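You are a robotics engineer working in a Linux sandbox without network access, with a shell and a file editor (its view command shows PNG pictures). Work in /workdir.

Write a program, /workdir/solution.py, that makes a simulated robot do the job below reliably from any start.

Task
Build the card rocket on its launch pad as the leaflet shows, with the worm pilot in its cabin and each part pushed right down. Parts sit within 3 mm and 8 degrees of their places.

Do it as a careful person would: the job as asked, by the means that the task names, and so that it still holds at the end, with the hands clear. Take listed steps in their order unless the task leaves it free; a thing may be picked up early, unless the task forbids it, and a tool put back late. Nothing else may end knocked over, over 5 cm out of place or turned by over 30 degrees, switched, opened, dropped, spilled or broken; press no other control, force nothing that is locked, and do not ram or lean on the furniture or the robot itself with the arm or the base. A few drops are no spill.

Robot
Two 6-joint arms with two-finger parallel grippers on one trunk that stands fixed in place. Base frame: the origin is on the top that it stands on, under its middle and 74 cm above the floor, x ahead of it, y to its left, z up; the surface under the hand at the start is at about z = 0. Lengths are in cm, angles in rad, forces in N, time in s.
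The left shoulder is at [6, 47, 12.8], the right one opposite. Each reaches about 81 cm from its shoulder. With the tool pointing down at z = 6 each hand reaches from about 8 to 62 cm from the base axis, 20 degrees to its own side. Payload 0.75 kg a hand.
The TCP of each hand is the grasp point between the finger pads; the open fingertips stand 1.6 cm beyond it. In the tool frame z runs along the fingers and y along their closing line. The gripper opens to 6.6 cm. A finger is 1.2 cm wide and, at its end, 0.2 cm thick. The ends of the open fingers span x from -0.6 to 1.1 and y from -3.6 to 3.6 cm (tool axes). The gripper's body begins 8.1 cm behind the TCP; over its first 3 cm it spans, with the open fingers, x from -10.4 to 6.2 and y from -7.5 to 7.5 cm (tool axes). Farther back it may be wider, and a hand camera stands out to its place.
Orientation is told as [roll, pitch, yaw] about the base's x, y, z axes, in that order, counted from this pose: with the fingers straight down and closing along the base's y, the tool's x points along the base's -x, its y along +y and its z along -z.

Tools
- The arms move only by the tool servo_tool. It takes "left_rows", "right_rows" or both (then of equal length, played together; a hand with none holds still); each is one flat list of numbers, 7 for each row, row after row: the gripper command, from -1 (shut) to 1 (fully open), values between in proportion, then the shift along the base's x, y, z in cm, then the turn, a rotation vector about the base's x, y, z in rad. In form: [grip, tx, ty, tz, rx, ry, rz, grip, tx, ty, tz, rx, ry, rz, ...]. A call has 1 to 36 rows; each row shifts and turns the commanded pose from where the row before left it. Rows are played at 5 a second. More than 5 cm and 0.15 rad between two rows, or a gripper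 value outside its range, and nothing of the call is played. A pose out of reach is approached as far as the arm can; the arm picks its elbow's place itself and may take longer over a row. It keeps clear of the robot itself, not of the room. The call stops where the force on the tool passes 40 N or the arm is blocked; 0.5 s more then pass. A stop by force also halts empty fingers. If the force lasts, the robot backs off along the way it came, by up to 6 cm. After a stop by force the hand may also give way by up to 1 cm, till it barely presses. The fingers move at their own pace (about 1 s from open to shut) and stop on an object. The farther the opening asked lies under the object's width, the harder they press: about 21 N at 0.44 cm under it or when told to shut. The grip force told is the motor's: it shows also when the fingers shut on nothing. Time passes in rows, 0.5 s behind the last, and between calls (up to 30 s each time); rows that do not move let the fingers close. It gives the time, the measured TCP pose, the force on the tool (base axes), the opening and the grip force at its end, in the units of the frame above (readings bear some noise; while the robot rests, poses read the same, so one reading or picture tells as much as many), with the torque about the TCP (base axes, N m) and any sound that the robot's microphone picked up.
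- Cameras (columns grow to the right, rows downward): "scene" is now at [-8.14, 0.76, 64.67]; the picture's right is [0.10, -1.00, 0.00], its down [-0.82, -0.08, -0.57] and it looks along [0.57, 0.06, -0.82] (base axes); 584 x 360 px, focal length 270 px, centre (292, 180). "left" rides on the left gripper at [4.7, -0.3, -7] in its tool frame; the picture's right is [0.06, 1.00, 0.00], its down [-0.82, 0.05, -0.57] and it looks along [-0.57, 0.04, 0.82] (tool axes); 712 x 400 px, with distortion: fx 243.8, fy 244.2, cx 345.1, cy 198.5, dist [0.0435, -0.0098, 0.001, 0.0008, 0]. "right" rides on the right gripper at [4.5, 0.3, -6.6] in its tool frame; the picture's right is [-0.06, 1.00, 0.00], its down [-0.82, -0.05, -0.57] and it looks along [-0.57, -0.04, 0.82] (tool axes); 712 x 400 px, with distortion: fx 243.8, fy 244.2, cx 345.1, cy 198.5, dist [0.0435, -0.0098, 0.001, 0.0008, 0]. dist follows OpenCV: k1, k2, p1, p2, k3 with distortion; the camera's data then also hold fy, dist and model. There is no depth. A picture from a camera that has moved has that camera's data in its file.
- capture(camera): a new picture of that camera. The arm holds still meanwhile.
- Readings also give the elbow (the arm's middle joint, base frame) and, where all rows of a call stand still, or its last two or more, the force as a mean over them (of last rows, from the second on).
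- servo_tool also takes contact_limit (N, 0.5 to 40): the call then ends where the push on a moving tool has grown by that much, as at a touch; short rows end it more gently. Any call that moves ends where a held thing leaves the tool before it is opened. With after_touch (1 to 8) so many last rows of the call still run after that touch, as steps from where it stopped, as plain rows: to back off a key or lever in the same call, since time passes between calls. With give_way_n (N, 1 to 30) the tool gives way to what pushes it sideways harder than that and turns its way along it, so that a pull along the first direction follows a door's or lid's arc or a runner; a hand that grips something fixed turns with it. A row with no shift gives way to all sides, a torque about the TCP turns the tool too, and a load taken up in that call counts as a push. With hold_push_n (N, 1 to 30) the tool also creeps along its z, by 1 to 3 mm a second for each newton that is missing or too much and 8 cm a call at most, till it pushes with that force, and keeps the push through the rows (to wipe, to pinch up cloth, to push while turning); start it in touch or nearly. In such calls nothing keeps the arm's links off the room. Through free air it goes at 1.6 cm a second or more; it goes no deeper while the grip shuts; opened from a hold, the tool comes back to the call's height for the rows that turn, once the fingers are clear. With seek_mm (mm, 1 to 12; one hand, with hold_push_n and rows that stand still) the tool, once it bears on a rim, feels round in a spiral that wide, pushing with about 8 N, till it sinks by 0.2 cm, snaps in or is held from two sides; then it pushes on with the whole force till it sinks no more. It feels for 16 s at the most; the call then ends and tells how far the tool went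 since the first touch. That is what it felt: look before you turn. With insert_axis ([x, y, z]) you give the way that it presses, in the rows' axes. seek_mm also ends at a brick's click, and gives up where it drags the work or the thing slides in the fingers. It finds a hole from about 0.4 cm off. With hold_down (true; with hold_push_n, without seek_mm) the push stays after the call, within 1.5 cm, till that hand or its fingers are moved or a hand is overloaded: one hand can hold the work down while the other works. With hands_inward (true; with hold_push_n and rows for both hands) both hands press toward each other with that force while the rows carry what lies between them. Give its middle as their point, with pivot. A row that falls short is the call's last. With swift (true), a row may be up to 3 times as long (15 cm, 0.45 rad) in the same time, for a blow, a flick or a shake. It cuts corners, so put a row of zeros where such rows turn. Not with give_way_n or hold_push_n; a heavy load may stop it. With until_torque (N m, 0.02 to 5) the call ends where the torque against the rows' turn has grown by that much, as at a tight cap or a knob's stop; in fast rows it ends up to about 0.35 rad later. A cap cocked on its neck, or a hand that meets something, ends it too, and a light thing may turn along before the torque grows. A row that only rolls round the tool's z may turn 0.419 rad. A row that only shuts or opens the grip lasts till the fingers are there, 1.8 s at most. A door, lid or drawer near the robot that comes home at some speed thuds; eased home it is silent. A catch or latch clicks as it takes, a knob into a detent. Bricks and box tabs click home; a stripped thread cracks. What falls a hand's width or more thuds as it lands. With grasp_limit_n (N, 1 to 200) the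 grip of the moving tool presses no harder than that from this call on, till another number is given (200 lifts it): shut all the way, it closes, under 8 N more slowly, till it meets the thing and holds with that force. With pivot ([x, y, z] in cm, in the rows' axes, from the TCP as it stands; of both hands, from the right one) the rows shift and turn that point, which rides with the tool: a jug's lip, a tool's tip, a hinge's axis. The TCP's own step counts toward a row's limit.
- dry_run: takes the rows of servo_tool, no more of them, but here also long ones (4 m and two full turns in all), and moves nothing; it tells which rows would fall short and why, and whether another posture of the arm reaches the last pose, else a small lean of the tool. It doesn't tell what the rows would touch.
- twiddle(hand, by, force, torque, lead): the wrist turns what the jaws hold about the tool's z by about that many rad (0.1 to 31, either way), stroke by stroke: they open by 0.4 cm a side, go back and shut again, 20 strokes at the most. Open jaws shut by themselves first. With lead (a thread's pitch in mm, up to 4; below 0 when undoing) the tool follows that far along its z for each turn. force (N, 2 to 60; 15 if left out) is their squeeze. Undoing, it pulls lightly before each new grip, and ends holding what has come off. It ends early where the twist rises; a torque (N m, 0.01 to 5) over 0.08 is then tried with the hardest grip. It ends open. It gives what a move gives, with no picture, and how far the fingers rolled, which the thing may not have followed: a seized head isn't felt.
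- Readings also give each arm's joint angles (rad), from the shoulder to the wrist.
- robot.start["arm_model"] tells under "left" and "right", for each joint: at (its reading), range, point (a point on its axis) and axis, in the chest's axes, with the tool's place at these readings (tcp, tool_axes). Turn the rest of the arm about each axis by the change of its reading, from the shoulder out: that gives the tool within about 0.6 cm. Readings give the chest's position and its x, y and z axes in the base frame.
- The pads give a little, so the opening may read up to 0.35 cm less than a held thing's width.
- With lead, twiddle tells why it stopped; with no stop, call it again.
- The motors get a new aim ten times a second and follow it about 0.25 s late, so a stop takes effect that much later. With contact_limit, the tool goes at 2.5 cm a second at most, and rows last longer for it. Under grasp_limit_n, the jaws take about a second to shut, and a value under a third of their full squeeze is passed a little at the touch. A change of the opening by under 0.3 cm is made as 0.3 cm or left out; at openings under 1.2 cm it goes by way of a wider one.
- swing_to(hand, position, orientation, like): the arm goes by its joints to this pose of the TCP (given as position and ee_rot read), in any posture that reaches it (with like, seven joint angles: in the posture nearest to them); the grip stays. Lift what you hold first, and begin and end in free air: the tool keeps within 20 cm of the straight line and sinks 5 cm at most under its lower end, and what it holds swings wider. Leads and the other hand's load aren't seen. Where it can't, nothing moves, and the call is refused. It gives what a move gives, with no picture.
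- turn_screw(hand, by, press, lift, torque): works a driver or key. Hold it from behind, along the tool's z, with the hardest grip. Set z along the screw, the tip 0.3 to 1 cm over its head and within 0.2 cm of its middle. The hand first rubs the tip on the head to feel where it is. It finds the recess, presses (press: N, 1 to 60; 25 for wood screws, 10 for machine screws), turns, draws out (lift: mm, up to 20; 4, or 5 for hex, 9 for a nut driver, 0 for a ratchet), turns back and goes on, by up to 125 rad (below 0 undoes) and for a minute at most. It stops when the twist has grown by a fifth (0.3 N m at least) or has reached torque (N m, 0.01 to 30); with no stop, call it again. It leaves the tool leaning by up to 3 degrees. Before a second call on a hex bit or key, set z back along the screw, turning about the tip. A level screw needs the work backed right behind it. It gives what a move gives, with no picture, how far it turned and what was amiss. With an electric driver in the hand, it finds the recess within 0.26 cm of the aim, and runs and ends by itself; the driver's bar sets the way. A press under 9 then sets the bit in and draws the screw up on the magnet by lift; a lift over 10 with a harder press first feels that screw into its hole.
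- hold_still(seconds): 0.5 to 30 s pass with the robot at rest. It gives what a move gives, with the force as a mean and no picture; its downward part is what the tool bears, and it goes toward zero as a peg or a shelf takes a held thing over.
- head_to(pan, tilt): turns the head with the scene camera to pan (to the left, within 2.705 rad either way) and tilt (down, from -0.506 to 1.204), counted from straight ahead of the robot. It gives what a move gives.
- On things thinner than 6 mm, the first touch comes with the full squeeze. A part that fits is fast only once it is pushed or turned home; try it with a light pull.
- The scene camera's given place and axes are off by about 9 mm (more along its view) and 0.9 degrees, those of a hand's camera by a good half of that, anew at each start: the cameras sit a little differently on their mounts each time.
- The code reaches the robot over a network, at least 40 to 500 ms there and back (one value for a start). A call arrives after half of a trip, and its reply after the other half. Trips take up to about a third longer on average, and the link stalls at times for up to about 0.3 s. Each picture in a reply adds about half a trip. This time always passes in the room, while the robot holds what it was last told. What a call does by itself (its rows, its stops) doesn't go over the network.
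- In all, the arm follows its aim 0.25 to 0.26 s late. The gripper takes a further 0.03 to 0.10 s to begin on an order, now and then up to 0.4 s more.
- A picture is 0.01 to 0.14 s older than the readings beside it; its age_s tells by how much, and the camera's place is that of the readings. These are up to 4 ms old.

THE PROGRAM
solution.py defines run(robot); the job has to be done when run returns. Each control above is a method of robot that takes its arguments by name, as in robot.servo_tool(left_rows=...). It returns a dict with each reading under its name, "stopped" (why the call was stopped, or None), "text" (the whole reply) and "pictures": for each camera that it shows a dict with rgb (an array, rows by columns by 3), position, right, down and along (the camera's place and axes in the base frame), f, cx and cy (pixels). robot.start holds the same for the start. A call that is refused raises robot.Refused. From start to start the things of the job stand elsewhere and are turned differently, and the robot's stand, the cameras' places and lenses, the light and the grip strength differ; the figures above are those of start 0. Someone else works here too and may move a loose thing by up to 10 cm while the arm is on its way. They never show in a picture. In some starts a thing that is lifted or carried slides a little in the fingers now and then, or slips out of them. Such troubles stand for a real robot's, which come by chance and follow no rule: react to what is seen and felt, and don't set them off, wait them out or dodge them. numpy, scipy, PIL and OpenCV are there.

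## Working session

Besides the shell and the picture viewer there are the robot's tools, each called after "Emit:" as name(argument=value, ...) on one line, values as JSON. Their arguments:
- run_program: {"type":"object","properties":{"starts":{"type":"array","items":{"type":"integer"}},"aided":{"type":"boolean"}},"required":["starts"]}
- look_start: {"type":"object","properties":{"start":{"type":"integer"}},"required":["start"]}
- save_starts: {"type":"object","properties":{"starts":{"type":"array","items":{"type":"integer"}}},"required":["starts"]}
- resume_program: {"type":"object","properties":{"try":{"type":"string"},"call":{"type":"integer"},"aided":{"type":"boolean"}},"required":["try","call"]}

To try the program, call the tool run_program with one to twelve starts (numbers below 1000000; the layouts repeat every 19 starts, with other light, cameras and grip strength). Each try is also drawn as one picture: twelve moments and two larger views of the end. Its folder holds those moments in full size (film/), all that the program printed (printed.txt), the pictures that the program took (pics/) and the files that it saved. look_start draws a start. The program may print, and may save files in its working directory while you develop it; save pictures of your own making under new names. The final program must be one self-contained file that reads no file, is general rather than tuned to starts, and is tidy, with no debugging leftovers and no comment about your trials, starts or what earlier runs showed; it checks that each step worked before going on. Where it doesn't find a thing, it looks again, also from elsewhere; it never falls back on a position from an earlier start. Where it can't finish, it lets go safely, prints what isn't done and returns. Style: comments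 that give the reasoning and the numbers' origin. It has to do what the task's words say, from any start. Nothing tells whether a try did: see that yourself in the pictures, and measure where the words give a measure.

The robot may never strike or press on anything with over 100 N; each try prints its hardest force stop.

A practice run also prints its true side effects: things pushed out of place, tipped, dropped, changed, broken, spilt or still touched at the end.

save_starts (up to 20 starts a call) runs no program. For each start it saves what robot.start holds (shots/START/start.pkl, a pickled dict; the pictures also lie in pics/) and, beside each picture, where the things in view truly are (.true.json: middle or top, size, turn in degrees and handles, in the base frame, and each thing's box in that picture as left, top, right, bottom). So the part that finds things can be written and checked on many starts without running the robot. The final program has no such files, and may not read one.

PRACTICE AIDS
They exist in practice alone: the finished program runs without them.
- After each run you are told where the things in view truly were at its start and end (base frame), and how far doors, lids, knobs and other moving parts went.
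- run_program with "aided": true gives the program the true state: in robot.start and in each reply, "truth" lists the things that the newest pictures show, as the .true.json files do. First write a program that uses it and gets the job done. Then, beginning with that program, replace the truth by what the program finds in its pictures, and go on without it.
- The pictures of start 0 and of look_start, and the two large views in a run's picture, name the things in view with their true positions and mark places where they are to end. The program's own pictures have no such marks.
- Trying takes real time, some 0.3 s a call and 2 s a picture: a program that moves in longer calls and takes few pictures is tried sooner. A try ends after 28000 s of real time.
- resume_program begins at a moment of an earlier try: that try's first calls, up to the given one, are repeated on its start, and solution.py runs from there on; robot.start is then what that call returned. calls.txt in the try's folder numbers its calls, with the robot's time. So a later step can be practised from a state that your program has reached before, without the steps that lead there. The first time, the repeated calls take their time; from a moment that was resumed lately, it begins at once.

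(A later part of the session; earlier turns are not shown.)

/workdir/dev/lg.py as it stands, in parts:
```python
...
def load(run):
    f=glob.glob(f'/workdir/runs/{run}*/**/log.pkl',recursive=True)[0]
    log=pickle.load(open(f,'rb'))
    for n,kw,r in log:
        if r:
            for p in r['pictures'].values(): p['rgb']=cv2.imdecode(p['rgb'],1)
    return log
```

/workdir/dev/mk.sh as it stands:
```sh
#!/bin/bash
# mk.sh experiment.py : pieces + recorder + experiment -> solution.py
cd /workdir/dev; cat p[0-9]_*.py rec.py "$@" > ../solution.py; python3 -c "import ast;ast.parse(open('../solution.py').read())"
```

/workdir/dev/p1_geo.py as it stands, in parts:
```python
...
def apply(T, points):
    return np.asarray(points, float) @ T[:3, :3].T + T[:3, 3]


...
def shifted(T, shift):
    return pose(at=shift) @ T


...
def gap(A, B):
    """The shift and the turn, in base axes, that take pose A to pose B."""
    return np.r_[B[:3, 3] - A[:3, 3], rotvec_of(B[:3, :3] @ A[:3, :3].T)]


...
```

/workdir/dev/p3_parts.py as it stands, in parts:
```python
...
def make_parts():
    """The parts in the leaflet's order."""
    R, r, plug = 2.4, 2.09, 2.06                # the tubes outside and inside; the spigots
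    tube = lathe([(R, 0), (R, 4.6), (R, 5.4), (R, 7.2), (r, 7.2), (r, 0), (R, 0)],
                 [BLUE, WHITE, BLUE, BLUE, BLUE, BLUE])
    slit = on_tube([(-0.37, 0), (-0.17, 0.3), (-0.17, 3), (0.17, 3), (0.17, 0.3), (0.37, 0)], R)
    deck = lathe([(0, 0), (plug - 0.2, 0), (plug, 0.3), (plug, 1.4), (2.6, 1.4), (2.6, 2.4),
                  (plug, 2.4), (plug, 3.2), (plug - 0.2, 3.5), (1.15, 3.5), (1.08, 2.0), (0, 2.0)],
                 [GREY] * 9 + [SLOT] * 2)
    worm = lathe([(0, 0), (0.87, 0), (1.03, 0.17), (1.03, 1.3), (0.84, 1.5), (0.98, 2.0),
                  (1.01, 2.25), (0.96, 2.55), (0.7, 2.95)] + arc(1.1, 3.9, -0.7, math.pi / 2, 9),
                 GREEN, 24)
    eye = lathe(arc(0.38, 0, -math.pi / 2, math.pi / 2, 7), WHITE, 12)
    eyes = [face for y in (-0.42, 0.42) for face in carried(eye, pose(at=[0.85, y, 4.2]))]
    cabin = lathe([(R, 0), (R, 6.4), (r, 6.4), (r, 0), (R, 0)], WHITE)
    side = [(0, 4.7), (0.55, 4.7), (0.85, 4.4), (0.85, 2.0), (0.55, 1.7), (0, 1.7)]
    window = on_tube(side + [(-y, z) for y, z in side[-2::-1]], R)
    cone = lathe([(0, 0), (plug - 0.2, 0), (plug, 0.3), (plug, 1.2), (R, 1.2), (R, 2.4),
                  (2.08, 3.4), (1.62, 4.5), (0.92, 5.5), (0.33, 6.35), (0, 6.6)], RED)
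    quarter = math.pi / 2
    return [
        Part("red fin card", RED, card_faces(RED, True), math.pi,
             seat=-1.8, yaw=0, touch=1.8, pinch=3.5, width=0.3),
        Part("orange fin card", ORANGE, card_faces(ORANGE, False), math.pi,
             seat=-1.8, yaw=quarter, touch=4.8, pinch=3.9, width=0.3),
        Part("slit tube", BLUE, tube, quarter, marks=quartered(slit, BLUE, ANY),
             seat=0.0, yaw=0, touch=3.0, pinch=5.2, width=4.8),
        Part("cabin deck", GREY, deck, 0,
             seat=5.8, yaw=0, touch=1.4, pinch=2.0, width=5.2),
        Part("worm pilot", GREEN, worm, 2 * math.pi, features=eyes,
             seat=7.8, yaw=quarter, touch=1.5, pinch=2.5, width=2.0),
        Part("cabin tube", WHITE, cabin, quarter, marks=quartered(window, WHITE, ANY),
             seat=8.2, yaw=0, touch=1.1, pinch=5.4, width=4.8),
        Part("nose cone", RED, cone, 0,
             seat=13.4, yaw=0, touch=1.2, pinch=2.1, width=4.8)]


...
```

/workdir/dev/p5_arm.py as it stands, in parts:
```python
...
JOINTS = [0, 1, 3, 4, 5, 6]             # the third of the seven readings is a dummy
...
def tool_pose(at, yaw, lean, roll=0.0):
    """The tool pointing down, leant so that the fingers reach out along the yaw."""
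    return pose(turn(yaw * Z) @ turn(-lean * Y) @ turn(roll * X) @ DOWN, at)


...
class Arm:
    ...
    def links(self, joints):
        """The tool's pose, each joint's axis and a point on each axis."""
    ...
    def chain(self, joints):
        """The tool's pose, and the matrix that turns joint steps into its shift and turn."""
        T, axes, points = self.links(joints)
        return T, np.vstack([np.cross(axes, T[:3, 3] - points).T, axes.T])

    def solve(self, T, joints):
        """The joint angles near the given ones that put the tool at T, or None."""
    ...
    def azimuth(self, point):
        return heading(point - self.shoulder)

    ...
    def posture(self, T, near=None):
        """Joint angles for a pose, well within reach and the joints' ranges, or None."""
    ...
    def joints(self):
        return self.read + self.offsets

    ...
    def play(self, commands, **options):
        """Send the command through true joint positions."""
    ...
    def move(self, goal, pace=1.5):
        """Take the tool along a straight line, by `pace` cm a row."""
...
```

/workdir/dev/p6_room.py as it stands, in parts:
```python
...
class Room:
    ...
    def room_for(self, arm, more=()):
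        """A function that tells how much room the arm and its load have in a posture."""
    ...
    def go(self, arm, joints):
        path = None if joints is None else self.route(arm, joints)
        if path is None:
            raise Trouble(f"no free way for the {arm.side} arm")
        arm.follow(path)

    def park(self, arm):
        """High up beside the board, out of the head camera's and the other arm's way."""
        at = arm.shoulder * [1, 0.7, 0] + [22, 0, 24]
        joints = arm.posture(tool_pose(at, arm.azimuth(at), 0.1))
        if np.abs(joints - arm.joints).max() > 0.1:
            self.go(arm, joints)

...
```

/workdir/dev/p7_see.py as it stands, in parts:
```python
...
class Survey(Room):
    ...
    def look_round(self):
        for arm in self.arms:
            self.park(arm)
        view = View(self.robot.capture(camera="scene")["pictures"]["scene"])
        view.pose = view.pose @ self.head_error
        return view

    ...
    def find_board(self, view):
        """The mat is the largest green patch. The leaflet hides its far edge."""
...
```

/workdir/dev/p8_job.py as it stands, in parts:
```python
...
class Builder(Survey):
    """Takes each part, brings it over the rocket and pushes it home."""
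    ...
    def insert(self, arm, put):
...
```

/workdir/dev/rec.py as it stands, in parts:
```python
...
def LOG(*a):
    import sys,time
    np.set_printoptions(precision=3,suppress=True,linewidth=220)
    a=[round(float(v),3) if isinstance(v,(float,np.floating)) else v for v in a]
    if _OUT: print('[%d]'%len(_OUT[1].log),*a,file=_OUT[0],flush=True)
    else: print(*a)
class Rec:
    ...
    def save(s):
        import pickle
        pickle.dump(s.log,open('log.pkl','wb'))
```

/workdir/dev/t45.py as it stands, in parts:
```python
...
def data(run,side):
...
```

```bash
cd /workdir/dev; python3 - <<'EOF'
import re
s=open('p3_parts.py').read()
s=s.replace("(1.15, 3.5), (1.08, 2.0), (0, 2.0)]","(1.15, 3.5), (1.08, 2.4), (0, 2.4)]")
s=s.replace("seat=-1.8, yaw=0, touch=1.8, pinch=3.5","seat=-0.9, yaw=0, touch=0.9, pinch=3.5")
s=s.replace("seat=-1.8, yaw=quarter, touch=4.8, pinch=3.9","seat=-0.9, yaw=quarter, touch=4.8, pinch=3.5")
s=s.replace("seat=0.0, yaw=0, touch=3.0","seat=0.9, yaw=0, touch=3.0")
s=s.replace("seat=5.8,","seat=6.7,").replace("seat=7.8, yaw=quarter, touch=1.5","seat=9.1, yaw=quarter, touch=1.1").replace("seat=8.2,","seat=9.1,").replace("seat=13.4,","seat=14.3,")
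open('p3_parts.py','w').write(s)
EOF
cat > e8.py <<'EOF'
def run(robot):
    robot=Rec(robot)
    try:
        S=Builder(robot); v=S.look_round(); S.find_board(v)
        for arm in S.arms:
            at=np.array([31,0,17.]); q=arm.posture(tool_pose(at,arm.azimuth(at),0.2)); S.go(arm,q)
            arm.lag=np.zeros(6); c=arm.joints.copy(); inc=np.array([1,2,1.5,1,-1.5,1])*1e-3
            LOG('arm',arm.side,q); q0=arm.joints.copy()
            for s,n in ((-1,30),(1,36),(-1,36)):
                for k in range(n):
                    c=c+s*inc; arm.play([c]); LOG('st',(c-q0)*1e3,(arm.joints-q0)*1e3)
            S.park(arm)
    except Exception:
        import traceback; LOG(traceback.format_exc())
    finally: robot.save()
EOF
./mk.sh e8.py
```

```text
(no output)
```

Emit:
run_program(starts=[1,2,5], aided=true)

```text
start 1: the program ran to its end; ended at 243 s after 211 calls; force stops 0; side effects: none; picture: runs/016_start1/film.png
truly, at the start (base frame, cm): launch pad middle [31.9, -4.8, 2.4], turned 143.0 degrees; fin card middle [15.9, 0.9, 3.6], turned -80.0 degrees; fin card middle [18.7, -14.9, 3.6], turned -80.0 degrees; slit tube middle [22.5, 15.1, 4.5], turned 71.0 degrees; cabin deck middle [41.9, -19.4, 2.7], turned -80.0 degrees; worm pilot middle [24.8, -25.0, 3.4], turned 7.0 degrees; cabin tube middle [32.0, 16.7, 4.1], turned 160.0 degrees; nose cone middle [15.7, -23.0, 4.2], turned -3.0 degrees; rocket leaflet middle [53.6, -0.5, 14.2], turned -80.0 degrees; rocket project board middle [38.0, -3.3, 1.2], turned -80.0 degrees
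truly, at the end (base frame, cm): launch pad middle [31.9, -4.8, 2.4], turned 143.0 degrees; fin card middle [15.9, 0.9, 3.6], turned -80.0 degrees; fin card middle [18.7, -14.9, 3.6], turned -80.0 degrees; slit tube middle [22.5, 15.1, 4.5], turned 71.0 degrees; cabin deck middle [41.9, -19.4, 2.7], turned -80.0 degrees; worm pilot middle [24.8, -25.0, 3.4], turned 7.0 degrees; cabin tube middle [32.0, 16.7, 4.1], turned 160.0 degrees; nose cone middle [15.7, -23.0, 4.2], turned -3.0 degrees; blue tape gun middle [26.4, 62.7, 2.9], turned 5.0 degrees; rocket project board middle [38.0, -3.3, 1.2], turned -80.0 degrees; rocket leaflet middle [53.6, -0.5, 14.2], turned -80.0 degrees

start 2: the program ran to its end; ended at 226 s after 211 calls; force stops 0; side effects: none; picture: runs/016_start2/film.png
truly, at the start (base frame, cm): launch pad middle [38.7, -2.5, 2.4], turned -90.0 degrees; fin card middle [25.2, 5.5, 3.6], turned -90.0 degrees; fin card middle [25.2, -10.5, 3.6], turned -90.0 degrees; slit tube middle [32.5, 25.0, 3.6], turned 55.0 degrees; cabin deck middle [25.6, -26.6, 2.3], turned -163.0 degrees; worm pilot middle [32.4, -21.0, 3.4], turned 100.0 degrees; cabin tube middle [41.9, 14.9, 4.1], turned -101.0 degrees; nose cone middle [38.6, -23.8, 4.2], turned 101.0 degrees; rocket project board middle [46.2, -2.5, 1.2], turned -90.0 degrees; rocket leaflet middle [62.1, -2.5, 14.2], turned -90.0 degrees
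truly, at the end (base frame, cm): launch pad middle [38.7, -2.5, 2.4], turned -90.0 degrees; fin card middle [25.2, 5.5, 3.6], turned -90.0 degrees; fin card middle [25.2, -10.5, 3.6], turned -90.0 degrees; slit tube middle [32.5, 25.0, 3.6], turned 55.0 degrees; cabin deck middle [25.6, -26.6, 2.3], turned -163.0 degrees; worm pilot middle [32.4, -21.0, 3.4], turned 100.0 degrees; cabin tube middle [41.9, 14.9, 4.1], turned -101.0 degrees; nose cone middle [38.6, -23.8, 4.2], turned 101.0 degrees; blue tape gun middle [31.3, 67.7, 2.9], turned 5.0 degrees; rocket project board middle [46.2, -2.5, 1.2], turned -90.0 degrees

start 5: the program ran to its end; ended at 179 s after 211 calls; force stops 0; side effects: none; picture: runs/016_start5/film.png
truly, at the start (base frame, cm): launch pad middle [37.5, -2.3, 2.4], turned 160.0 degrees; fin card middle [24.2, 9.4, 3.6], turned -96.0 degrees; fin card middle [22.6, -6.5, 3.6], turned -96.0 degrees; slit tube middle [46.0, 21.9, 4.5], turned 55.0 degrees; cabin deck middle [21.5, -17.3, 2.7], turned -79.0 degrees; worm pilot middle [32.6, -16.5, 3.4], turned -76.0 degrees; cabin tube middle [24.5, 21.4, 4.1], turned -114.0 degrees; nose cone middle [42.3, -20.7, 4.2], turned 144.0 degrees; rocket project board middle [44.3, -0.6, 1.2], turned -96.0 degrees; rocket leaflet middle [60.1, -2.1, 14.2], turned -96.0 degrees
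truly, at the end (base frame, cm): launch pad middle [37.5, -2.3, 2.4], turned 160.0 degrees; fin card middle [24.2, 9.4, 3.6], turned -96.0 degrees; fin card middle [22.6, -6.5, 3.6], turned -96.0 degrees; slit tube middle [46.0, 21.9, 4.5], turned 55.0 degrees; cabin deck middle [21.5, -17.3, 2.7], turned -79.0 degrees; worm pilot middle [32.6, -16.5, 3.4], turned -76.0 degrees; cabin tube middle [24.5, 21.4, 4.1], turned -114.0 degrees; nose cone middle [42.3, -20.7, 4.2], turned 144.0 degrees; blue tape gun middle [31.3, 67.7, 2.9], turned 5.0 degrees; rocket project board middle [44.3, -0.6, 1.2], turned -96.0 degrees
```

```bash
cd /workdir/dev; cat > t46.py <<'EOF'
import re,sys,numpy as np,cv2
ims=[]
for run in sys.argv[1:]:
    L=[[float(x) for x in re.findall(r'-?\d+\.\d*',l.split('st',1)[1])] for l in open(f'/workdir/runs/{run}/out.txt') if ' st ' in l]
    L=np.array(L).reshape(2,-1,12)
    for A in L:
        row=[]
        for j in range(6):
            im=np.full((250,250,3),255,np.uint8); c=A[:,j]; q=A[:,6+j]; s=2.5 if j in(1,) else 3.2 if j in (2,4) else 5
            P=np.column_stack([125+(c-c.mean())*s,125-(q-q.mean())*s]).astype(int)
            for g in range(-50,51,10): cv2.line(im,(0,int(125-g*s)),(250,int(125-g*s)),(225,225,225)); cv2.line(im,(int(125-g*s),0),(int(125-g*s),250),(225,225,225))
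            for k in range(1,len(P)): cv2.line(im,tuple(P[k-1]),tuple(P[k]),(200,0,0) if k<30 else (0,0,220) if k<66 else (0,150,0),1,cv2.LINE_AA)
            row.append(im)
        ims.append(np.hstack(row))
cv2.imwrite('/workdir/v/a.png',np.vstack(ims))
EOF
python3 t46.py 016_start1 016_start2 016_start5
```

```text
(no output)
```

View /workdir/v/a.png

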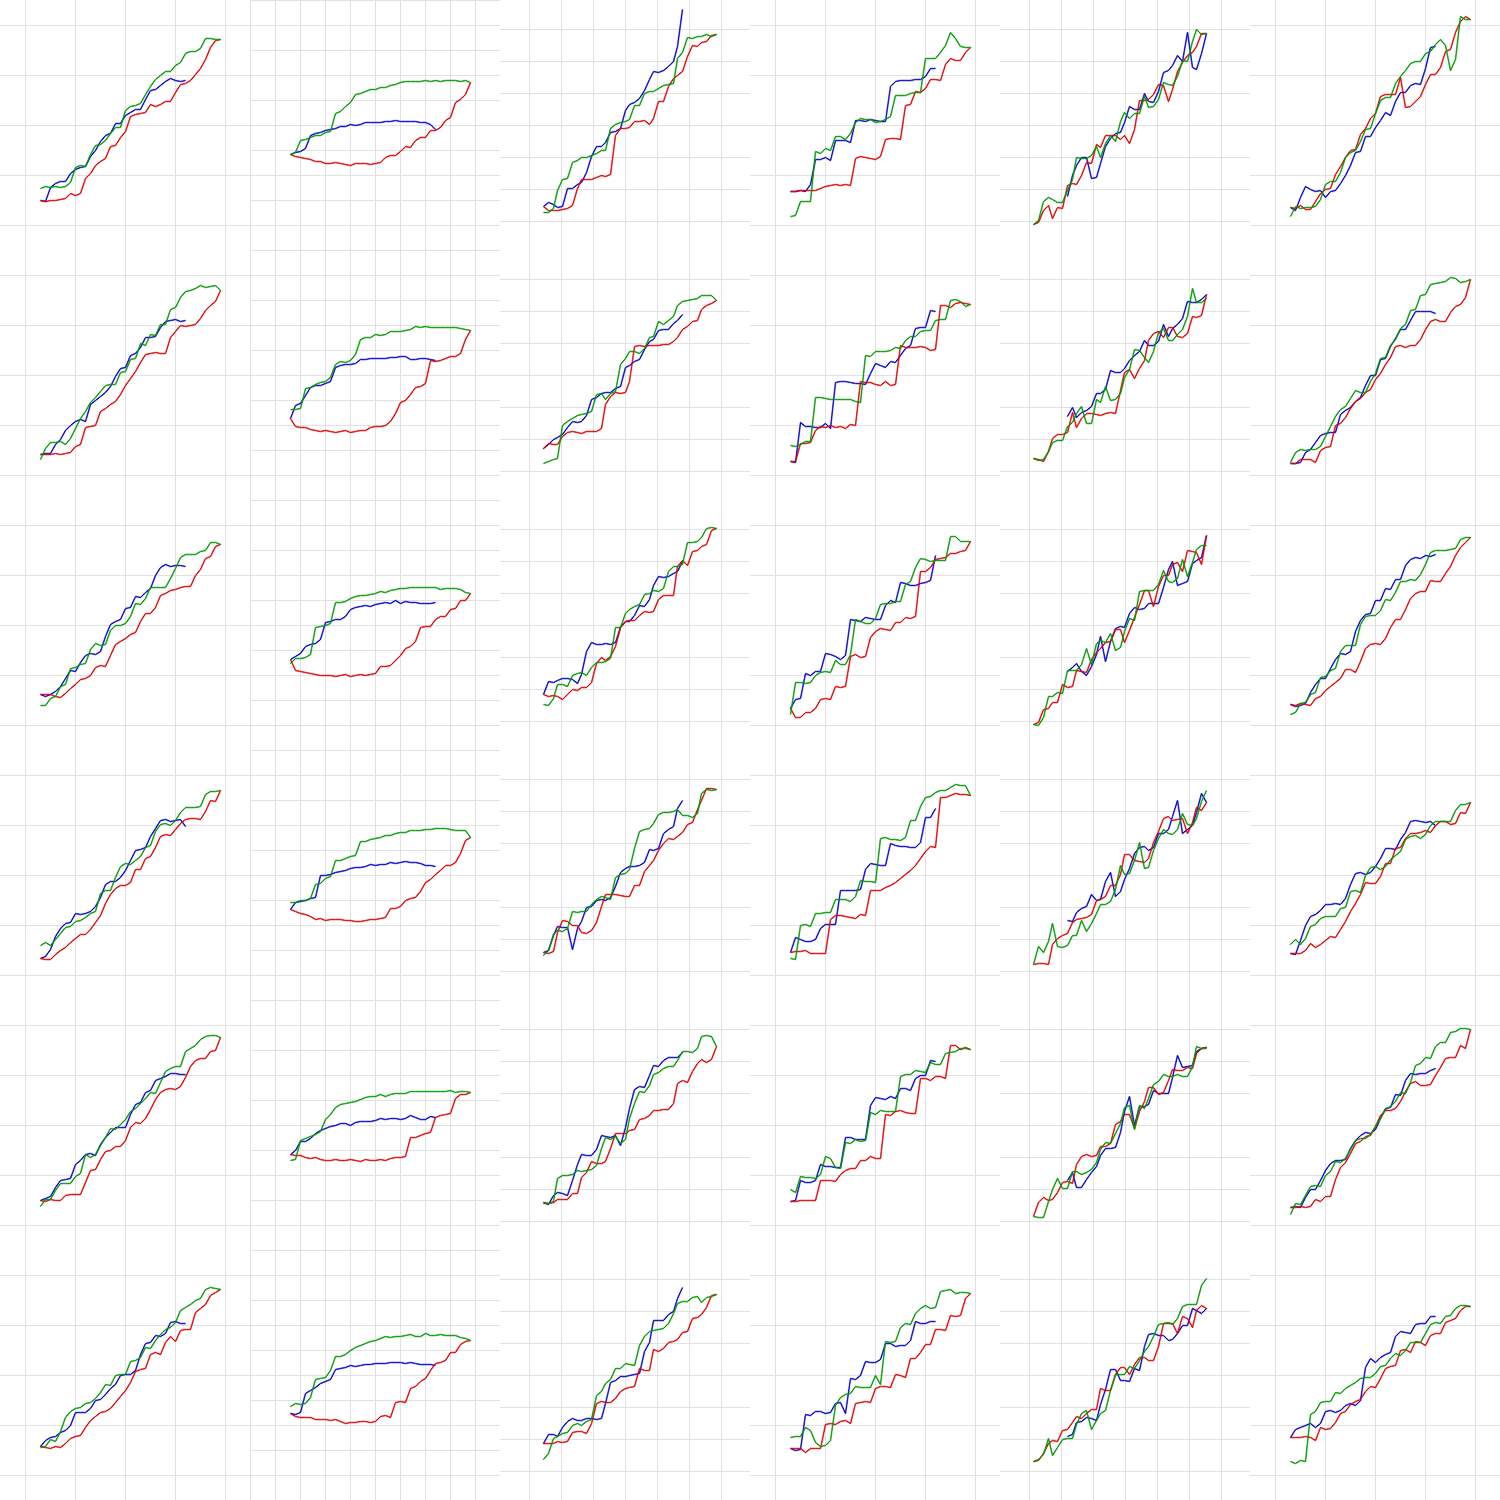

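```bash
cd /workdir/dev; cat > t47.py <<'EOF'
"one-step prediction of small moves by backlash + Cartesian feedback"
from t45 import *
def prep(run,side):
    a,D=data(run,side); out=[]
    for k,(i,q,lag,d,mv,g,n) in enumerate(D):
        if n<=2 and k>3:
            T,J=a.chain(q); _,ax,pts=a.links(q); P=T[:3,3]-8*T[:3,2]
            out.append((q-mv,q+lag,J,np.linalg.inv(J),T[:3,:3],np.array([np.cross(ax[j],P-pts[j])[2]/100 for j in range(6)]),i))
    return [np.array(x) for x in zip(*out)]
def predict(x,D,mode):
    q0,c,J,Ji,R,g,_=D; h=np.abs(x[:6])/1e3; b=np.concatenate([np.broadcast_to(x[6:9]/10,(len(R),3)),R@x[9:12]/1e3],1)
    c=c-np.einsum('nij,nj->ni',Ji,b)
    k={0:np.zeros(6),1:np.repeat([x[12],0],3),2:np.array([x[12],x[12],x[13],0,0,0]),3:np.repeat([0,x[12]],3),4:np.array([x[12],x[12],x[13],x[14],x[14],x[14]])}[mode]
    M=Ji@(k[:,None]*J); q=q0.copy()
    for it in range(40):
        t=c+np.einsum('nij,nj->ni',M,c-q); q=q+0.3*(np.clip(q0,t-h,t+h)-q)
    return q
for run in sys.argv[1:]:
  for side in('left','right'):
    D=prep(run,side); log=load(run)
    a,DD=data(run,side); q1=np.array([q for k,(i,q,lag,d,mv,g,n) in enumerate(DD) if n<=2 and k>3])
    for mode in range(5):
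        x0=np.r_[3,19,7,4,3,4,0,0,-7,0,0,0,0,0,0.]
        lagm=np.median(np.einsum('nij,nj->ni',D[2],D[1]-q1),0); x0[6:9]=lagm[:3]*10; x0[9:12]=np.median(np.einsum('nji,nj->ni',D[4],np.einsum('nij,nj->ni',D[2],D[1]-q1)[:,3:]),0)*1e3
        r=least_squares(lambda x:np.r_[((predict(x,D,mode)-q1)*1e3).ravel(),1e-2*(x-x0)],x0,loss='soft_l1',f_scale=1.5,diff_step=1e-3,x_scale=np.r_[np.ones(12),.05,.05,.05])
        e=(predict(r.x,D,mode)-q1)*1e3
        print(run,side,len(e),mode,'cost %.0f'%r.cost,'h',np.abs(r.x[:6]),'b',r.x[6:12],'k',(r.x[12:]*100).round(),'mad',np.median(np.abs(e),0))
EOF
python3 t47.py 016_start1 015_start0 015_start3
```

```text
016_start1 left 100 0 cost 626 h [ 2.2 23.2  7.8  5.4  2.1  3.8] b [  0.5  -1.2   3.3 -20.7 -15.9   0. ] k [0. 0. 0.] mad [0.4 0.5 0.9 0.4 1.9 1. ]
016_start1 left 100 1 cost 570 h [ 2.5 23.8  7.8  5.3  1.8  3.9] b [  0.5  -1.1   2.9 -20.7 -14.7   0.2] k [8. 0. 0.] mad [0.4 0.5 0.8 0.4 1.8 1. ]
016_start1 left 100 2 cost 570 h [ 2.5 23.6  7.7  5.4  1.7  3.9] b [  0.4  -1.1   3.  -20.7 -14.7   0.1] k [6. 8. 0.] mad [0.4 0.5 0.8 0.4 1.8 1. ]
016_start1 left 100 3 cost 571 h [ 2.3 22.2  7.2  4.9  1.7  3.6] b [  0.5  -1.1   3.2 -20.7 -15.3   0.2] k [-7.  0.  0.] mad [0.4 0.5 0.8 0.4 1.8 1. ]
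016_start1 left 100 4 cost 562 h [0.4 4.1 1.3 0.9 0.3 0.7] b [  0.5  -1.1   3.  -20.7 -14.8   0.1] k [-81. -81. -83.] mad [0.4 0.5 0.8 0.4 1.9 1. ]
016_start1 right 100 0 cost 566 h [ 3.  20.9  7.6  5.   2.7  5.5] b [  0.4  -0.3   8.   13.7 -13.    0.7] k [0. 0. 0.] mad [0.8 0.5 0.9 0.3 1.6 0.8]
016_start1 right 100 1 cost 531 h [ 4.1 21.6 12.9  4.7 10.4  6.5] b [  0.6   0.1   8.5  13.7 -15.6   0.7] k [28.  0.  0.] mad [0.7 0.5 0.9 0.3 1.4 0.8]
016_start1 right 100 2 cost 531 h [ 4.3 21.8 13.3  4.7 11.   6.8] b [  0.6   0.1   8.5  13.7 -15.7   0.6] k [36. 29.  0.] mad [0.7 0.5 0.9 0.3 1.4 0.8]
016_start1 right 100 3 cost 531 h [ 3.2 16.9 10.1  3.7  8.2  5.1] b [  0.6   0.1   8.5  13.7 -15.7   0.7] k [-22.   0.   0.] mad [0.7 0.5 0.9 0.3 1.4 0.8]
016_start1 right 100 4 cost 519 h [0.6 2.8 1.9 0.6 1.6 0.8] b [  0.5   0.2   8.4  13.7 -15.6  -0.4] k [-80. -82. -87.] mad [0.7 0.5 0.7 0.3 1.4 0.6]
015_start0 left 107 0 cost 1508 h [ 5.4 49.7 10.2  3.8  3.7  5.5] b [  1.3  -0.9  -8.9 -17.7  10.4  -3.1] k [0. 0. 0.] mad [0.5 0.8 2.6 0.9 2.6 0.7]
015_start0 left 107 1 cost 1484 h [ 5.7 50.1 10.8  3.6  3.7  5.6] b [  1.2  -0.9  -8.6 -17.3  11.3  -3.1] k [4. 0. 0.] mad [0.5 0.8 2.7 0.9 2.8 0.7]
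015_start0 left 107 2 cost 1483 h [ 5.3 49.7 10.1  3.7  3.4  5.4] b [  1.1  -0.8  -8.6 -17.4  11.7  -2.9] k [-1.  5.  0.] mad [0.5 0.8 3.  0.9 2.9 0.7]
015_start0 left 107 3 cost 1484 h [ 5.4 48.1 10.4  3.4  3.6  5.4] b [  1.1  -0.9  -8.6 -17.3  11.2  -3. ] k [-4.  0.  0.] mad [0.5 0.8 2.7 0.9 2.8 0.7]
015_start0 left 107 4 cost 1418 h [0.8 9.4 1.5 0.6 0.4 0.9] b [  0.9  -1.1  -9.2 -17.   12.   -2.6] k [-83. -81. -81.] mad [0.5 0.8 3.2 1.  2.6 0.7]
015_start0 right 153 0 cost 2239 h [ 3.1 48.8 12.2  5.4  6.3  5.8] b [ 1.2  0.4 -6.8 16.6  9.7 -1.5] k [0. 0. 0.] mad [0.6 0.8 2.8 1.  2.9 0.7]
015_start0 right 153 1 cost 2207 h [ 3.2 48.5 13.8  5.3  4.9  5.5] b [ 1.1  0.2 -6.2 16.8  9.6 -1.4] k [5. 0. 0.] mad [0.6 0.8 2.7 1.  2.9 0.7]
015_start0 right 153 2 cost 2198 h [ 3.1 46.8 12.3  5.4  4.6  5.7] b [ 1.1  0.2 -6.  16.8  9.4 -1.6] k [-4.  5.  0.] mad [0.6 0.8 2.7 1.  2.7 0.7]
015_start0 right 153 3 cost 2207 h [ 3.1 46.4 13.2  5.1  4.7  5.3] b [ 1.1  0.2 -6.2 16.8  9.6 -1.4] k [-5.  0.  0.] mad [0.6 0.8 2.7 1.  2.9 0.7]
015_start0 right 153 4 cost 2182 h [ 0.8 12.9  3.3  1.4  1.2  1.5] b [ 1.1  0.1 -5.9 16.7  9.3 -1.3] k [-74. -71. -72.] mad [0.6 0.8 2.7 1.  2.6 0.7]
015_start3 left 36 0 cost 714 h [12.7 54.3  8.5  5.8 14.8  6.2] b [  3.4   0.4 -12.2 -20.6  18.3  -3.7] k [0. 0. 0.] mad [0.5 1.2 2.1 3.1 1.5 3.5]
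015_start3 left 36 1 cost 707 h [ 8.4 58.2  9.1  5.2  5.6  5.7] b [  2.8  -1.2 -12.6 -24.5  15.7  -2.4] k [5. 0. 0.] mad [0.4 1.2 2.1 2.7 2.2 4. ]
015_start3 left 36 2 cost 691 h [ 2.3 55.3  6.2  7.5  6.9  5.8] b [  0.2  -2.2 -11.6 -21.4  15.6   3. ] k [-32.   5.   0.] mad [0.3 1.6 1.1 2.8 1.6 3.8]
015_start3 left 36 3 cost 706 h [ 8.1 55.8  8.7  5.2  5.4  5.4] b [  2.8  -1.2 -12.7 -24.5  15.8  -2.7] k [-4.  0.  0.] mad [0.4 1.2 2.1 2.7 2.2 4. ]
015_start3 left 36 4 cost 691 h [ 2.1 48.4  5.5  6.3  6.   4.5] b [  0.2  -2.3 -11.4 -21.5  15.2   3.6] k [-38.  -8. -12.] mad [0.4 1.5 1.2 2.9 1.6 4. ]
015_start3 right 191 0 cost 2375 h [ 3.8 40.3 11.2  4.2  8.1  2.5] b [ 0.7  1.  -3.4  7.3 13.5 -1.4] k [0. 0. 0.] mad [0.4 0.5 2.4 1.1 2.4 1.2]
015_start3 right 191 1 cost 2369 h [ 3.7 41.3 11.4  3.9  7.5  2.6] b [ 0.8  1.  -3.7  7.5 13.8 -1.5] k [2. 0. 0.] mad [0.4 0.5 2.5 1.1 2.6 1.2]
015_start3 right 191 2 cost 2352 h [ 4.4 43.9 13.7  3.8  7.5  3. ] b [ 0.8  1.2 -4.   7.5 13.8 -1.6] k [22.  2.  0.] mad [0.4 0.5 2.4 1.1 2.6 1.2]
015_start3 right 191 3 cost 2368 h [ 3.6 40.9 11.2  3.7  7.4  2.5] b [ 0.8  1.  -3.8  7.4 14.2 -1.5] k [-1.  0.  0.] mad [0.4 0.5 2.5 1.1 2.5 1.2]
015_start3 right 191 4 cost 2353 h [ 0.9 10.5  2.6  1.   2.9  0.6] b [ 0.6  0.7 -2.8  7.5 14.1 -1.4] k [-75. -74. -73.] mad [0.4 0.5 2.3 1.1 2.2 1.2]
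```

```bash
cd /workdir/dev; cat > t48.py <<'EOF'
"free linear coupling: which lags does a joint that has just moved see?"
from t45 import *
np.set_printoptions(precision=2,suppress=True,linewidth=200)
for run in sys.argv[1:]:
  for side in('left','right'):
    a,DD=data(run,side)
    S=[(lag,mv,i) for k,(i,q,lag,d,mv,g,n) in enumerate(DD) if n<=1 and k>3]
    # differences between successive small moves, so that the slow bias drops out
    for j in (0,1,2,3,4,5):
        P=[(S[k][0]-S[k-1][0],np.sign(S[k][1][j])-np.sign(S[k-1][1][j]),S[k][1][j]-S[k-1][1][j]) for k in range(1,len(S)) if S[k][2]-S[k-1][2]<=3 and min(abs(S[k][1][j]),abs(S[k-1][1][j]))>0.002]
        if len(P)<15: continue
        o=[i for i in range(6) if i!=j]
        A=np.array([np.r_[p[0][o]*1e3,p[1],p[2]*1e3] for p in P]); y=np.array([p[0][j]*1e3 for p in P])
        x=np.linalg.lstsq(np.vstack([A,np.eye(7)*[5,5,5,5,5,.1,5]]),np.r_[y,np.zeros(7)],rcond=None)[0]
        print(run,side,j,len(P),np.insert(x[:5],j,np.nan),'h %.1f step %.2f'%(x[5],x[6]),'rms %.1f -> %.1f'%(y.std(),(y-A@x).std()))
EOF
python3 t48.py 015_start0 015_start3 016_start1
```

```text
015_start0 left 2 31 [-0.08 -0.06   nan -0.5  -1.3  -0.3 ] h 1.9 step 0.02 rms 13.0 -> 2.5
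015_start0 left 4 38 [-0.04 -0.01 -0.57 -0.18   nan -0.06] h -1.3 step 0.05 rms 6.2 -> 1.6
015_start0 right 2 29 [-0.2  -0.15   nan  0.07 -0.79  0.17] h 1.6 step 0.09 rms 9.5 -> 3.1
015_start0 right 3 20 [-0.71 -0.03 -0.1    nan  0.28 -0.16] h 0.4 step 0.03 rms 3.9 -> 1.5
015_start0 right 4 31 [ 0.23  0.01 -0.74 -0.15   nan -0.27] h -2.9 step 0.04 rms 5.8 -> 2.0
015_start3 right 2 34 [ 0.06 -0.04   nan  0.04 -0.63 -0.09] h 4.4 step 0.05 rms 11.6 -> 2.7
015_start3 right 4 39 [-0.05  0.05 -0.27 -0.29   nan -0.15] h 1.2 step 0.00 rms 6.2 -> 3.5
016_start1 left 4 28 [ 0.06  0.54 -0.46  0.23   nan -0.08] h -1.1 step -0.31 rms 4.4 -> 1.3
016_start1 right 4 19 [ 0.1   0.13 -0.61  0.01   nan  0.2 ] h -1.5 step -0.15 rms 4.4 -> 1.2
```

```bash
cd /workdir/dev; cat > t49.py <<'EOF'
from t45 import *
log=load(sys.argv[1]); side=sys.argv[2]
a,DD=data(sys.argv[1],side); F=lambda v:' '.join('%6.1f'%x for x in v)
for i,q,lag,d,mv,g,n in DD:
    if int(sys.argv[3])<=i<=int(sys.argv[4]):
        raw=np.array(log[i-1][2][side+'_joint angles'])[JOINTS]; T,J=a.chain(q)
        print(i,n,'raw-read',F((raw-q)*1e3),'| lag',F(lag*1e3),'| cart',F(J@lag*[10,10,10,1e3,1e3,1e3]),'| F',F(log[i-1][2][side+'_wrist_force']), '%.2f'%log[i-1][2]['time'])
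print(q)
EOF
python3 t49.py 015_start0 left 64 92
```

```text
64 14 raw-read   -0.6   -0.3    0.4    0.8    0.1    0.7 | lag   17.6   12.6  -21.2  -19.7   -3.2   21.0 | cart   -2.3   -7.4   -0.1    0.4  -18.2    0.1 | F   -6.1    8.7   -1.3 127.90
68 1 raw-read   -0.2   -0.5    0.8   -0.3    0.5    0.2 | lag   14.0    3.9   -6.1  -26.6  -13.2   27.1 | cart   -0.4   -4.5   -0.1    0.4  -24.8    9.6 | F   -6.5    9.0   -1.5 130.80
69 1 raw-read   -0.5    0.7    1.2   -0.8    0.3   -0.4 | lag    7.8  -25.3    6.9  -20.3  -16.7   13.2 | cart    0.8   -2.0   11.9  -19.3  -32.9    3.7 | F    3.9   -7.8   -1.0 132.00
70 1 raw-read   -0.5   -0.4    1.0   -0.4    0.7    0.2 | lag    6.1  -33.8   11.6  -17.1  -20.3   11.5 | cart    1.0   -1.7   15.2  -26.9  -34.7    4.5 | F    5.1   -9.9   -0.6 133.10
71 1 raw-read   -0.0   -0.7    1.2    0.1    0.6   -0.1 | lag    4.6  -35.3    1.9  -18.5  -18.0   11.8 | cart    3.0   -2.7   19.1  -33.7  -40.6    6.0 | F   -1.7    0.9   -4.6 134.20
72 1 raw-read   -0.5   -0.7    0.2   -0.6    0.0    0.3 | lag   11.0  -37.2   10.5  -26.0  -21.2   21.6 | cart    0.4   -2.5   17.3  -27.3  -42.8    8.1 | F    7.6   -9.4   -0.2 135.30
73 1 raw-read   -0.3   -0.5    1.5    0.5    0.5    0.5 | lag   10.1  -20.4   -0.0  -24.9  -18.0   17.1 | cart    1.4   -3.7   11.5  -19.8  -37.8    4.3 | F   -1.1    2.1   -1.3 136.40
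76 1 raw-read   -0.6    0.3    1.1    0.3    0.3    0.5 | lag   12.4   -5.3   13.8  -27.1  -25.9   24.2 | cart   -0.6   -2.2   -1.2   -1.1  -27.0    9.0 | F    0.5   -1.6    1.9 138.80
77 1 raw-read    0.3    0.4    1.8    0.2    0.9   -0.2 | lag   11.2   -5.3    8.6  -25.4  -25.2   22.9 | cart    0.3   -3.0    0.6   -6.0  -28.4    8.7 | F    2.6   -2.8    2.8 139.80
78 1 raw-read    0.1    0.0    0.4   -0.6    0.2   -0.4 | lag    8.8   -1.1   -3.5  -26.8  -18.9   23.3 | cart    2.5   -3.6    2.0   -6.6  -30.2   10.9 | F   -4.6    8.1   -2.5 140.90
79 1 raw-read    0.2   -0.5    1.0   -0.1    0.6   -0.2 | lag    6.4    0.0    6.4  -26.0  -24.4   17.9 | cart    2.9   -1.8   -1.6   -2.1  -27.8    9.1 | F   -6.6    9.2   -1.9 142.00
80 1 raw-read    0.5   -0.6    0.3    0.1   -0.2   -0.6 | lag    5.8  -35.6   21.7  -21.8  -31.2   15.1 | cart    1.8   -0.9   13.2  -27.1  -39.0    8.1 | F    3.7   -6.2   -0.2 143.10
81 1 raw-read    0.3   -0.5    1.5    0.4    0.9    0.2 | lag    4.3  -39.6   19.0  -17.9  -29.8   13.5 | cart    2.2   -1.4   16.3  -33.7  -39.0    8.2 | F    5.3  -11.4   -0.1 144.20
84 1 raw-read    0.3   -1.0    0.4    0.7    0.6    0.2 | lag    3.4   -2.3   -2.7  -17.5  -18.5   11.2 | cart    3.5   -2.8    2.5  -10.7  -24.9    6.4 | F   -5.1    6.9   -2.5 146.60
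85 1 raw-read    0.5    0.7    1.8    0.7    0.3    0.3 | lag    2.7    3.3   -1.2  -20.3  -17.8   14.4 | cart    4.0   -1.7   -1.1   -2.6  -22.3   10.0 | F   -7.2    9.7   -1.9 147.70
86 1 raw-read   -0.3    0.3    0.6   -0.9   -0.4   -0.1 | lag    5.1  -29.6   17.7  -22.1  -28.2   14.4 | cart    2.3   -0.8   11.0  -22.1  -36.9    8.5 | F    5.7   -8.3    0.8 148.80
87 1 raw-read   -0.3   -0.1    0.5   -0.6    0.4    0.1 | lag    7.5  -36.0   14.9  -19.0  -27.9   10.8 | cart    1.2   -2.5   15.4  -31.0  -39.9    2.7 | F    7.0  -10.4    0.1 149.80
88 1 raw-read   -0.8   -0.7    0.9   -0.9    1.0   -0.4 | lag    8.2   -2.2   -3.9  -26.8  -17.4   21.3 | cart    2.8   -3.2    2.6   -5.7  -30.5    9.7 | F   -5.6    7.8   -1.0 150.90
89 1 raw-read   -0.8   -1.4    0.8   -0.6    1.3   -0.5 | lag    8.4    3.8   -5.0  -27.2  -19.0   22.9 | cart    2.9   -3.5   -0.3   -2.7  -28.7   11.6 | F   -6.2    8.8   -1.3 152.00
90 2 raw-read    0.5    0.5    0.9    0.2    0.0   -0.5 | lag    9.6    2.8   -1.9  -22.0  -22.2   13.8 | cart    1.5   -4.3   -0.5   -6.4  -27.0    2.6 | F   -1.3    4.6    0.2 153.30
91 2 raw-read   -0.1   -0.6    2.0   -0.1    0.9    0.2 | lag    8.9    5.3    4.5  -21.0  -18.2   11.1 | cart    0.3   -2.2   -4.1    4.0  -19.8    0.4 | F    1.7   -1.5    2.1 154.60
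92 2 raw-read   -0.2   -0.9    2.0    0.1    1.2   -0.1 | lag    8.8    6.8   -0.1  -23.9  -13.5   14.4 | cart    1.0   -2.0   -3.7    6.8  -20.8    2.4 | F    1.9   -1.6    3.8 155.80
[ 0.6 -0.4  1.9  0.   1.5  0. ]
```

```bash
cd /workdir/dev; cat > e8.py <<'EOF'
def steer(arm,goal,point,drop,gain,rgain):
    here,J=arm.chain(arm.joints)
    at=apply(here,point); miss=apply(goal,point)-at; rot=rgain*gap(here,goal)[3:]
    shift=gain*miss*[1,1,0]-drop*Z+np.cross(rot,here[:3,3]-at)
    arm.play([arm.joints+arm.lag+np.linalg.solve(J,np.r_[shift,rot])])
    return apply(goal,point)-apply(arm.tool,point),gap(arm.tool,goal)[3:]
def run(robot):
    robot=Rec(robot); rng=np.random.default_rng(int(robot.start['left_position'][0]*100))
    try:
        S=Builder(robot); v=S.look_round(); S.find_board(v)
        for arm in S.arms:
            arm.trail=np.array([3,19,7,4,3,4])/1e3
            for drop,gain,rgain in itertools.product((0,0.1,0.3),(0.5,1.0),(0,0.5)):
              for rep in range(2):
                while True:
                    at=np.array([rng.uniform(26,36),rng.uniform(-6,4),rng.uniform(17,22)]); T=tool_pose(at,arm.azimuth(at)+rng.uniform(-.6,.6),rng.uniform(0,.3)); q=arm.posture(T)
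                    q0=arm.posture(shifted(T,[rng.uniform(-8,0),rng.uniform(-8,8),rng.uniform(-3,5)]))
                    if q is not None and q0 is not None and arm.posture(shifted(T,-5*Z)) is not None and min(S.room_for(arm)(x) for x in (q,q0))>3: break
                S.go(arm,q0); S.go(arm,q); goal=shifted(T,-1.5*Z); arm.move(goal,0.6); point=3*Z
                out=[np.r_[apply(goal,point)-apply(arm.tool,point),gap(arm.tool,goal)[3:]]]
                for k in range(9): out.append(np.r_[steer(arm,goal,point,drop,gain,rgain)])
                LOG('tr',json.dumps([drop,gain,rgain,arm.azimuth(at),np.round(out,4).tolist()]))
            S.park(arm)
    except Exception:
        import traceback; LOG(traceback.format_exc())
    finally: robot.save()
import json
EOF
./mk.sh e8.py
cat > t50.py <<'EOF'
import json,glob,sys,numpy as np
np.set_printoptions(precision=1,suppress=True,linewidth=200)
R={}
for f in glob.glob(f'/workdir/runs/{sys.argv[1]}_*/out.txt'):
    for l in open(f):
        if ' tr ' in l:
            *key,az,o=json.loads(l.split(' tr ')[1]); o=np.array(o); c,s=np.cos(az),np.sin(az)
            o[:,:2]=o[:,:2]@np.array([[c,-s],[s,c]]); R.setdefault(tuple(key),[]).append(o)
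        elif 'Error' in l or 'Trouble' in l: print(f,l)
for k,v in R.items():
    v=np.array(v); lat=np.hypot(v[...,0],v[...,1])*10
    print(k,len(v),'rms',np.sqrt((lat**2).mean(0)),'max4+ %.1f'%lat[:,3:].max(),'rad/tan',np.sqrt((v[:,3:,:2]**2).mean((0,1)))*10,'z',v[:,[0,3,6,9],2].mean(0)*10,'rot',np.sqrt((v[:,[0,3,9],3:]**2).sum(2).mean(0))*1e3)
EOF
```

```text
(no output)
```

Emit:
run_program(starts=[2,5,7], aided=true)

```text
start 2: the program ran to its end; ended at 688 s after 581 calls; force stops 0; side effects: none; picture: runs/017_start2/film.png
truly, at the start (base frame, cm): launch pad middle [38.7, -2.5, 2.4], turned -90.0 degrees; fin card middle [25.2, 5.5, 3.6], turned -90.0 degrees; fin card middle [25.2, -10.5, 3.6], turned -90.0 degrees; slit tube middle [32.5, 25.0, 3.6], turned 55.0 degrees; cabin deck middle [25.6, -26.6, 2.3], turned -163.0 degrees; worm pilot middle [32.4, -21.0, 3.4], turned 100.0 degrees; cabin tube middle [41.9, 14.9, 4.1], turned -101.0 degrees; nose cone middle [38.6, -23.8, 4.2], turned 101.0 degrees; rocket project board middle [46.2, -2.5, 1.2], turned -90.0 degrees; rocket leaflet middle [62.1, -2.5, 14.2], turned -90.0 degrees
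truly, at the end (base frame, cm): launch pad middle [38.7, -2.5, 2.4], turned -90.0 degrees; fin card middle [25.2, 5.5, 3.6], turned -90.0 degrees; fin card middle [25.2, -10.5, 3.6], turned -90.0 degrees; slit tube middle [32.5, 25.0, 3.6], turned 55.0 degrees; cabin deck middle [25.6, -26.6, 2.3], turned -163.0 degrees; worm pilot middle [32.4, -21.0, 3.4], turned 100.0 degrees; cabin tube middle [41.9, 14.9, 4.1], turned -101.0 degrees; nose cone middle [38.6, -23.8, 4.2], turned 101.0 degrees; blue tape gun middle [31.3, 67.7, 2.9], turned 5.0 degrees; rocket project board middle [46.2, -2.5, 1.2], turned -90.0 degrees

start 5: the program ran to its end; ended at 548 s after 581 calls; force stops 0; side effects: none; picture: runs/017_start5/film.png
truly, at the start (base frame, cm): launch pad middle [37.5, -2.3, 2.4], turned 160.0 degrees; fin card middle [24.2, 9.4, 3.6], turned -96.0 degrees; fin card middle [22.6, -6.5, 3.6], turned -96.0 degrees; slit tube middle [46.0, 21.9, 4.5], turned 55.0 degrees; cabin deck middle [21.5, -17.3, 2.7], turned -79.0 degrees; worm pilot middle [32.6, -16.5, 3.4], turned -76.0 degrees; cabin tube middle [24.5, 21.4, 4.1], turned -114.0 degrees; nose cone middle [42.3, -20.7, 4.2], turned 144.0 degrees; rocket project board middle [44.3, -0.6, 1.2], turned -96.0 degrees; rocket leaflet middle [60.1, -2.1, 14.2], turned -96.0 degrees
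truly, at the end (base frame, cm): launch pad middle [37.5, -2.3, 2.4], turned 160.0 degrees; fin card middle [24.2, 9.4, 3.6], turned -96.0 degrees; fin card middle [22.6, -6.5, 3.6], turned -96.0 degrees; slit tube middle [46.0, 21.9, 4.5], turned 55.0 degrees; cabin deck middle [21.5, -17.3, 2.7], turned -79.0 degrees; worm pilot middle [32.6, -16.5, 3.4], turned -76.0 degrees; cabin tube middle [24.5, 21.4, 4.1], turned -114.0 degrees; nose cone middle [42.3, -20.7, 4.2], turned 144.0 degrees; blue tape gun middle [31.3, 67.7, 2.9], turned 5.0 degrees; rocket project board middle [44.3, -0.6, 1.2], turned -96.0 degrees

start 7: the program ran to its end; ended at 614 s after 581 calls; force stops 0; side effects: none; picture: runs/017_start7/film.png
truly, at the start (base frame, cm): launch pad middle [28.7, -7.5, 2.4], turned -90.0 degrees; fin card middle [15.2, 0.5, 3.6], turned -90.0 degrees; fin card middle [15.2, -15.5, 3.6], turned -90.0 degrees; slit tube middle [39.1, 18.7, 3.6], turned 3.0 degrees; cabin deck middle [30.3, -32.3, 2.2], turned 78.0 degrees; worm pilot middle [17.5, -25.9, 3.4], turned 116.0 degrees; cabin tube middle [15.9, 14.7, 4.1], turned -176.0 degrees; nose cone middle [28.2, -24.5, 4.2], turned -90.0 degrees; blue tape gun middle [21.4, 62.7, 2.9], turned 5.0 degrees; rocket leaflet middle [52.1, -7.5, 14.2], turned -90.0 degrees; rocket project board middle [36.2, -7.5, 1.2], turned -90.0 degrees
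truly, at the end (base frame, cm): launch pad middle [28.7, -7.5, 2.4], turned -90.0 degrees; fin card middle [15.2, 0.5, 3.6], turned -90.0 degrees; fin card middle [15.2, -15.5, 3.6], turned -90.0 degrees; slit tube middle [39.1, 18.7, 3.6], turned 3.0 degrees; cabin deck middle [30.3, -32.3, 2.2], turned 78.0 degrees; worm pilot middle [17.5, -25.9, 3.4], turned 116.0 degrees; cabin tube middle [15.9, 14.7, 4.1], turned -176.0 degrees; nose cone middle [28.2, -24.5, 4.2], turned -90.0 degrees; rocket project board middle [36.2, -7.5, 1.2], turned -90.0 degrees; blue tape gun middle [21.4, 62.7, 2.9], turned 5.0 degrees; rocket leaflet middle [52.1, -7.5, 14.2], turned -90.0 degrees
```

```bash
cd /workdir/dev; python3 t50.py 017
```

```text
(0, 0.5, 0) 12 rms [2.  1.1 0.9 0.8 0.7 0.7 0.7 0.7 0.6 0.5] max4+ 1.6 rad/tan [0.5 0.5] z [2.  3.5 3.5 3.4] rot [8.1 8.4 9.7]
(0, 0.5, 0.5) 12 rms [1.8 1.4 1.  0.9 0.8 1.  0.9 0.8 1.1 1.1] max4+ 2.1 rad/tan [0.6 0.8] z [0.4 2.9 3.3 2.8] rot [8.3 5.8 6.7]
(0, 1.0, 0) 12 rms [1.9 1.1 0.8 0.6 0.5 0.6 0.5 0.6 0.6 0.6] max4+ 1.2 rad/tan [0.5 0.4] z [-0.3  2.1  2.   1.2] rot [6.3 6.8 7.5]
(0, 1.0, 0.5) 12 rms [1.5 1.  0.8 0.9 0.7 1.  0.7 0.7 0.7 0.8] max4+ 2.2 rad/tan [0.5 0.6] z [1.8 4.8 5.3 5.7] rot [8.9 5.6 6. ]
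(0.1, 0.5, 0) 12 rms [1.4 1.  0.8 0.7 0.6 0.6 0.5 0.6 0.6 0.5] max4+ 1.2 rad/tan [0.4 0.4] z [-0.1  3.3  6.1  9.1] rot [6.4 6.9 7.9]
(0.1, 0.5, 0.5) 12 rms [1.1 1.1 1.  0.9 0.8 1.1 1.1 1.1 0.9 1.1] max4+ 2.6 rad/tan [0.7 0.7] z [1.3 5.5 7.6 8.7] rot [8.8 6.2 5.4]
(0.1, 1.0, 0) 12 rms [1.4 0.7 0.8 0.7 0.6 0.6 0.9 0.6 0.3 0.4] max4+ 1.6 rad/tan [0.5 0.4] z [-0.2  2.   3.8  8. ] rot [6.8 7.6 9.8]
(0.1, 1.0, 0.5) 12 rms [1.6 0.8 1.  0.8 0.9 0.8 1.2 0.8 0.7 0.9] max4+ 3.4 rad/tan [0.6 0.6] z [-0.6  4.   5.7  8. ] rot [5.4 5.5 5.1]
(0.3, 0.5, 0) 12 rms [1.5 1.1 0.8 0.7 0.6 0.8 0.7 0.6 0.6 0.5] max4+ 1.4 rad/tan [0.5 0.5] z [-0.4  8.9 17.9 26.1] rot [7.3 8.2 9. ]
(0.3, 0.5, 0.5) 12 rms [1.5 1.  0.9 0.9 0.8 0.7 0.8 0.8 0.7 0.9] max4+ 1.6 rad/tan [0.5 0.7] z [ 0.6 10.8 19.3 26.7] rot [8.7 6.  4.7]
(0.3, 1.0, 0) 12 rms [1.2 0.8 0.7 0.6 0.4 0.5 0.5 0.5 0.5 0.5] max4+ 1.1 rad/tan [0.4 0.3] z [ 1.  10.1 18.5 26.9] rot [6.9 7.8 8.3]
(0.3, 1.0, 0.5) 12 rms [1.6 0.7 1.  0.9 0.6 0.9 0.7 0.8 0.8 0.8] max4+ 1.6 rad/tan [0.5 0.6] z [ 0.4 10.7 19.9 28.2] rot [7.5 5.9 6. ]
```

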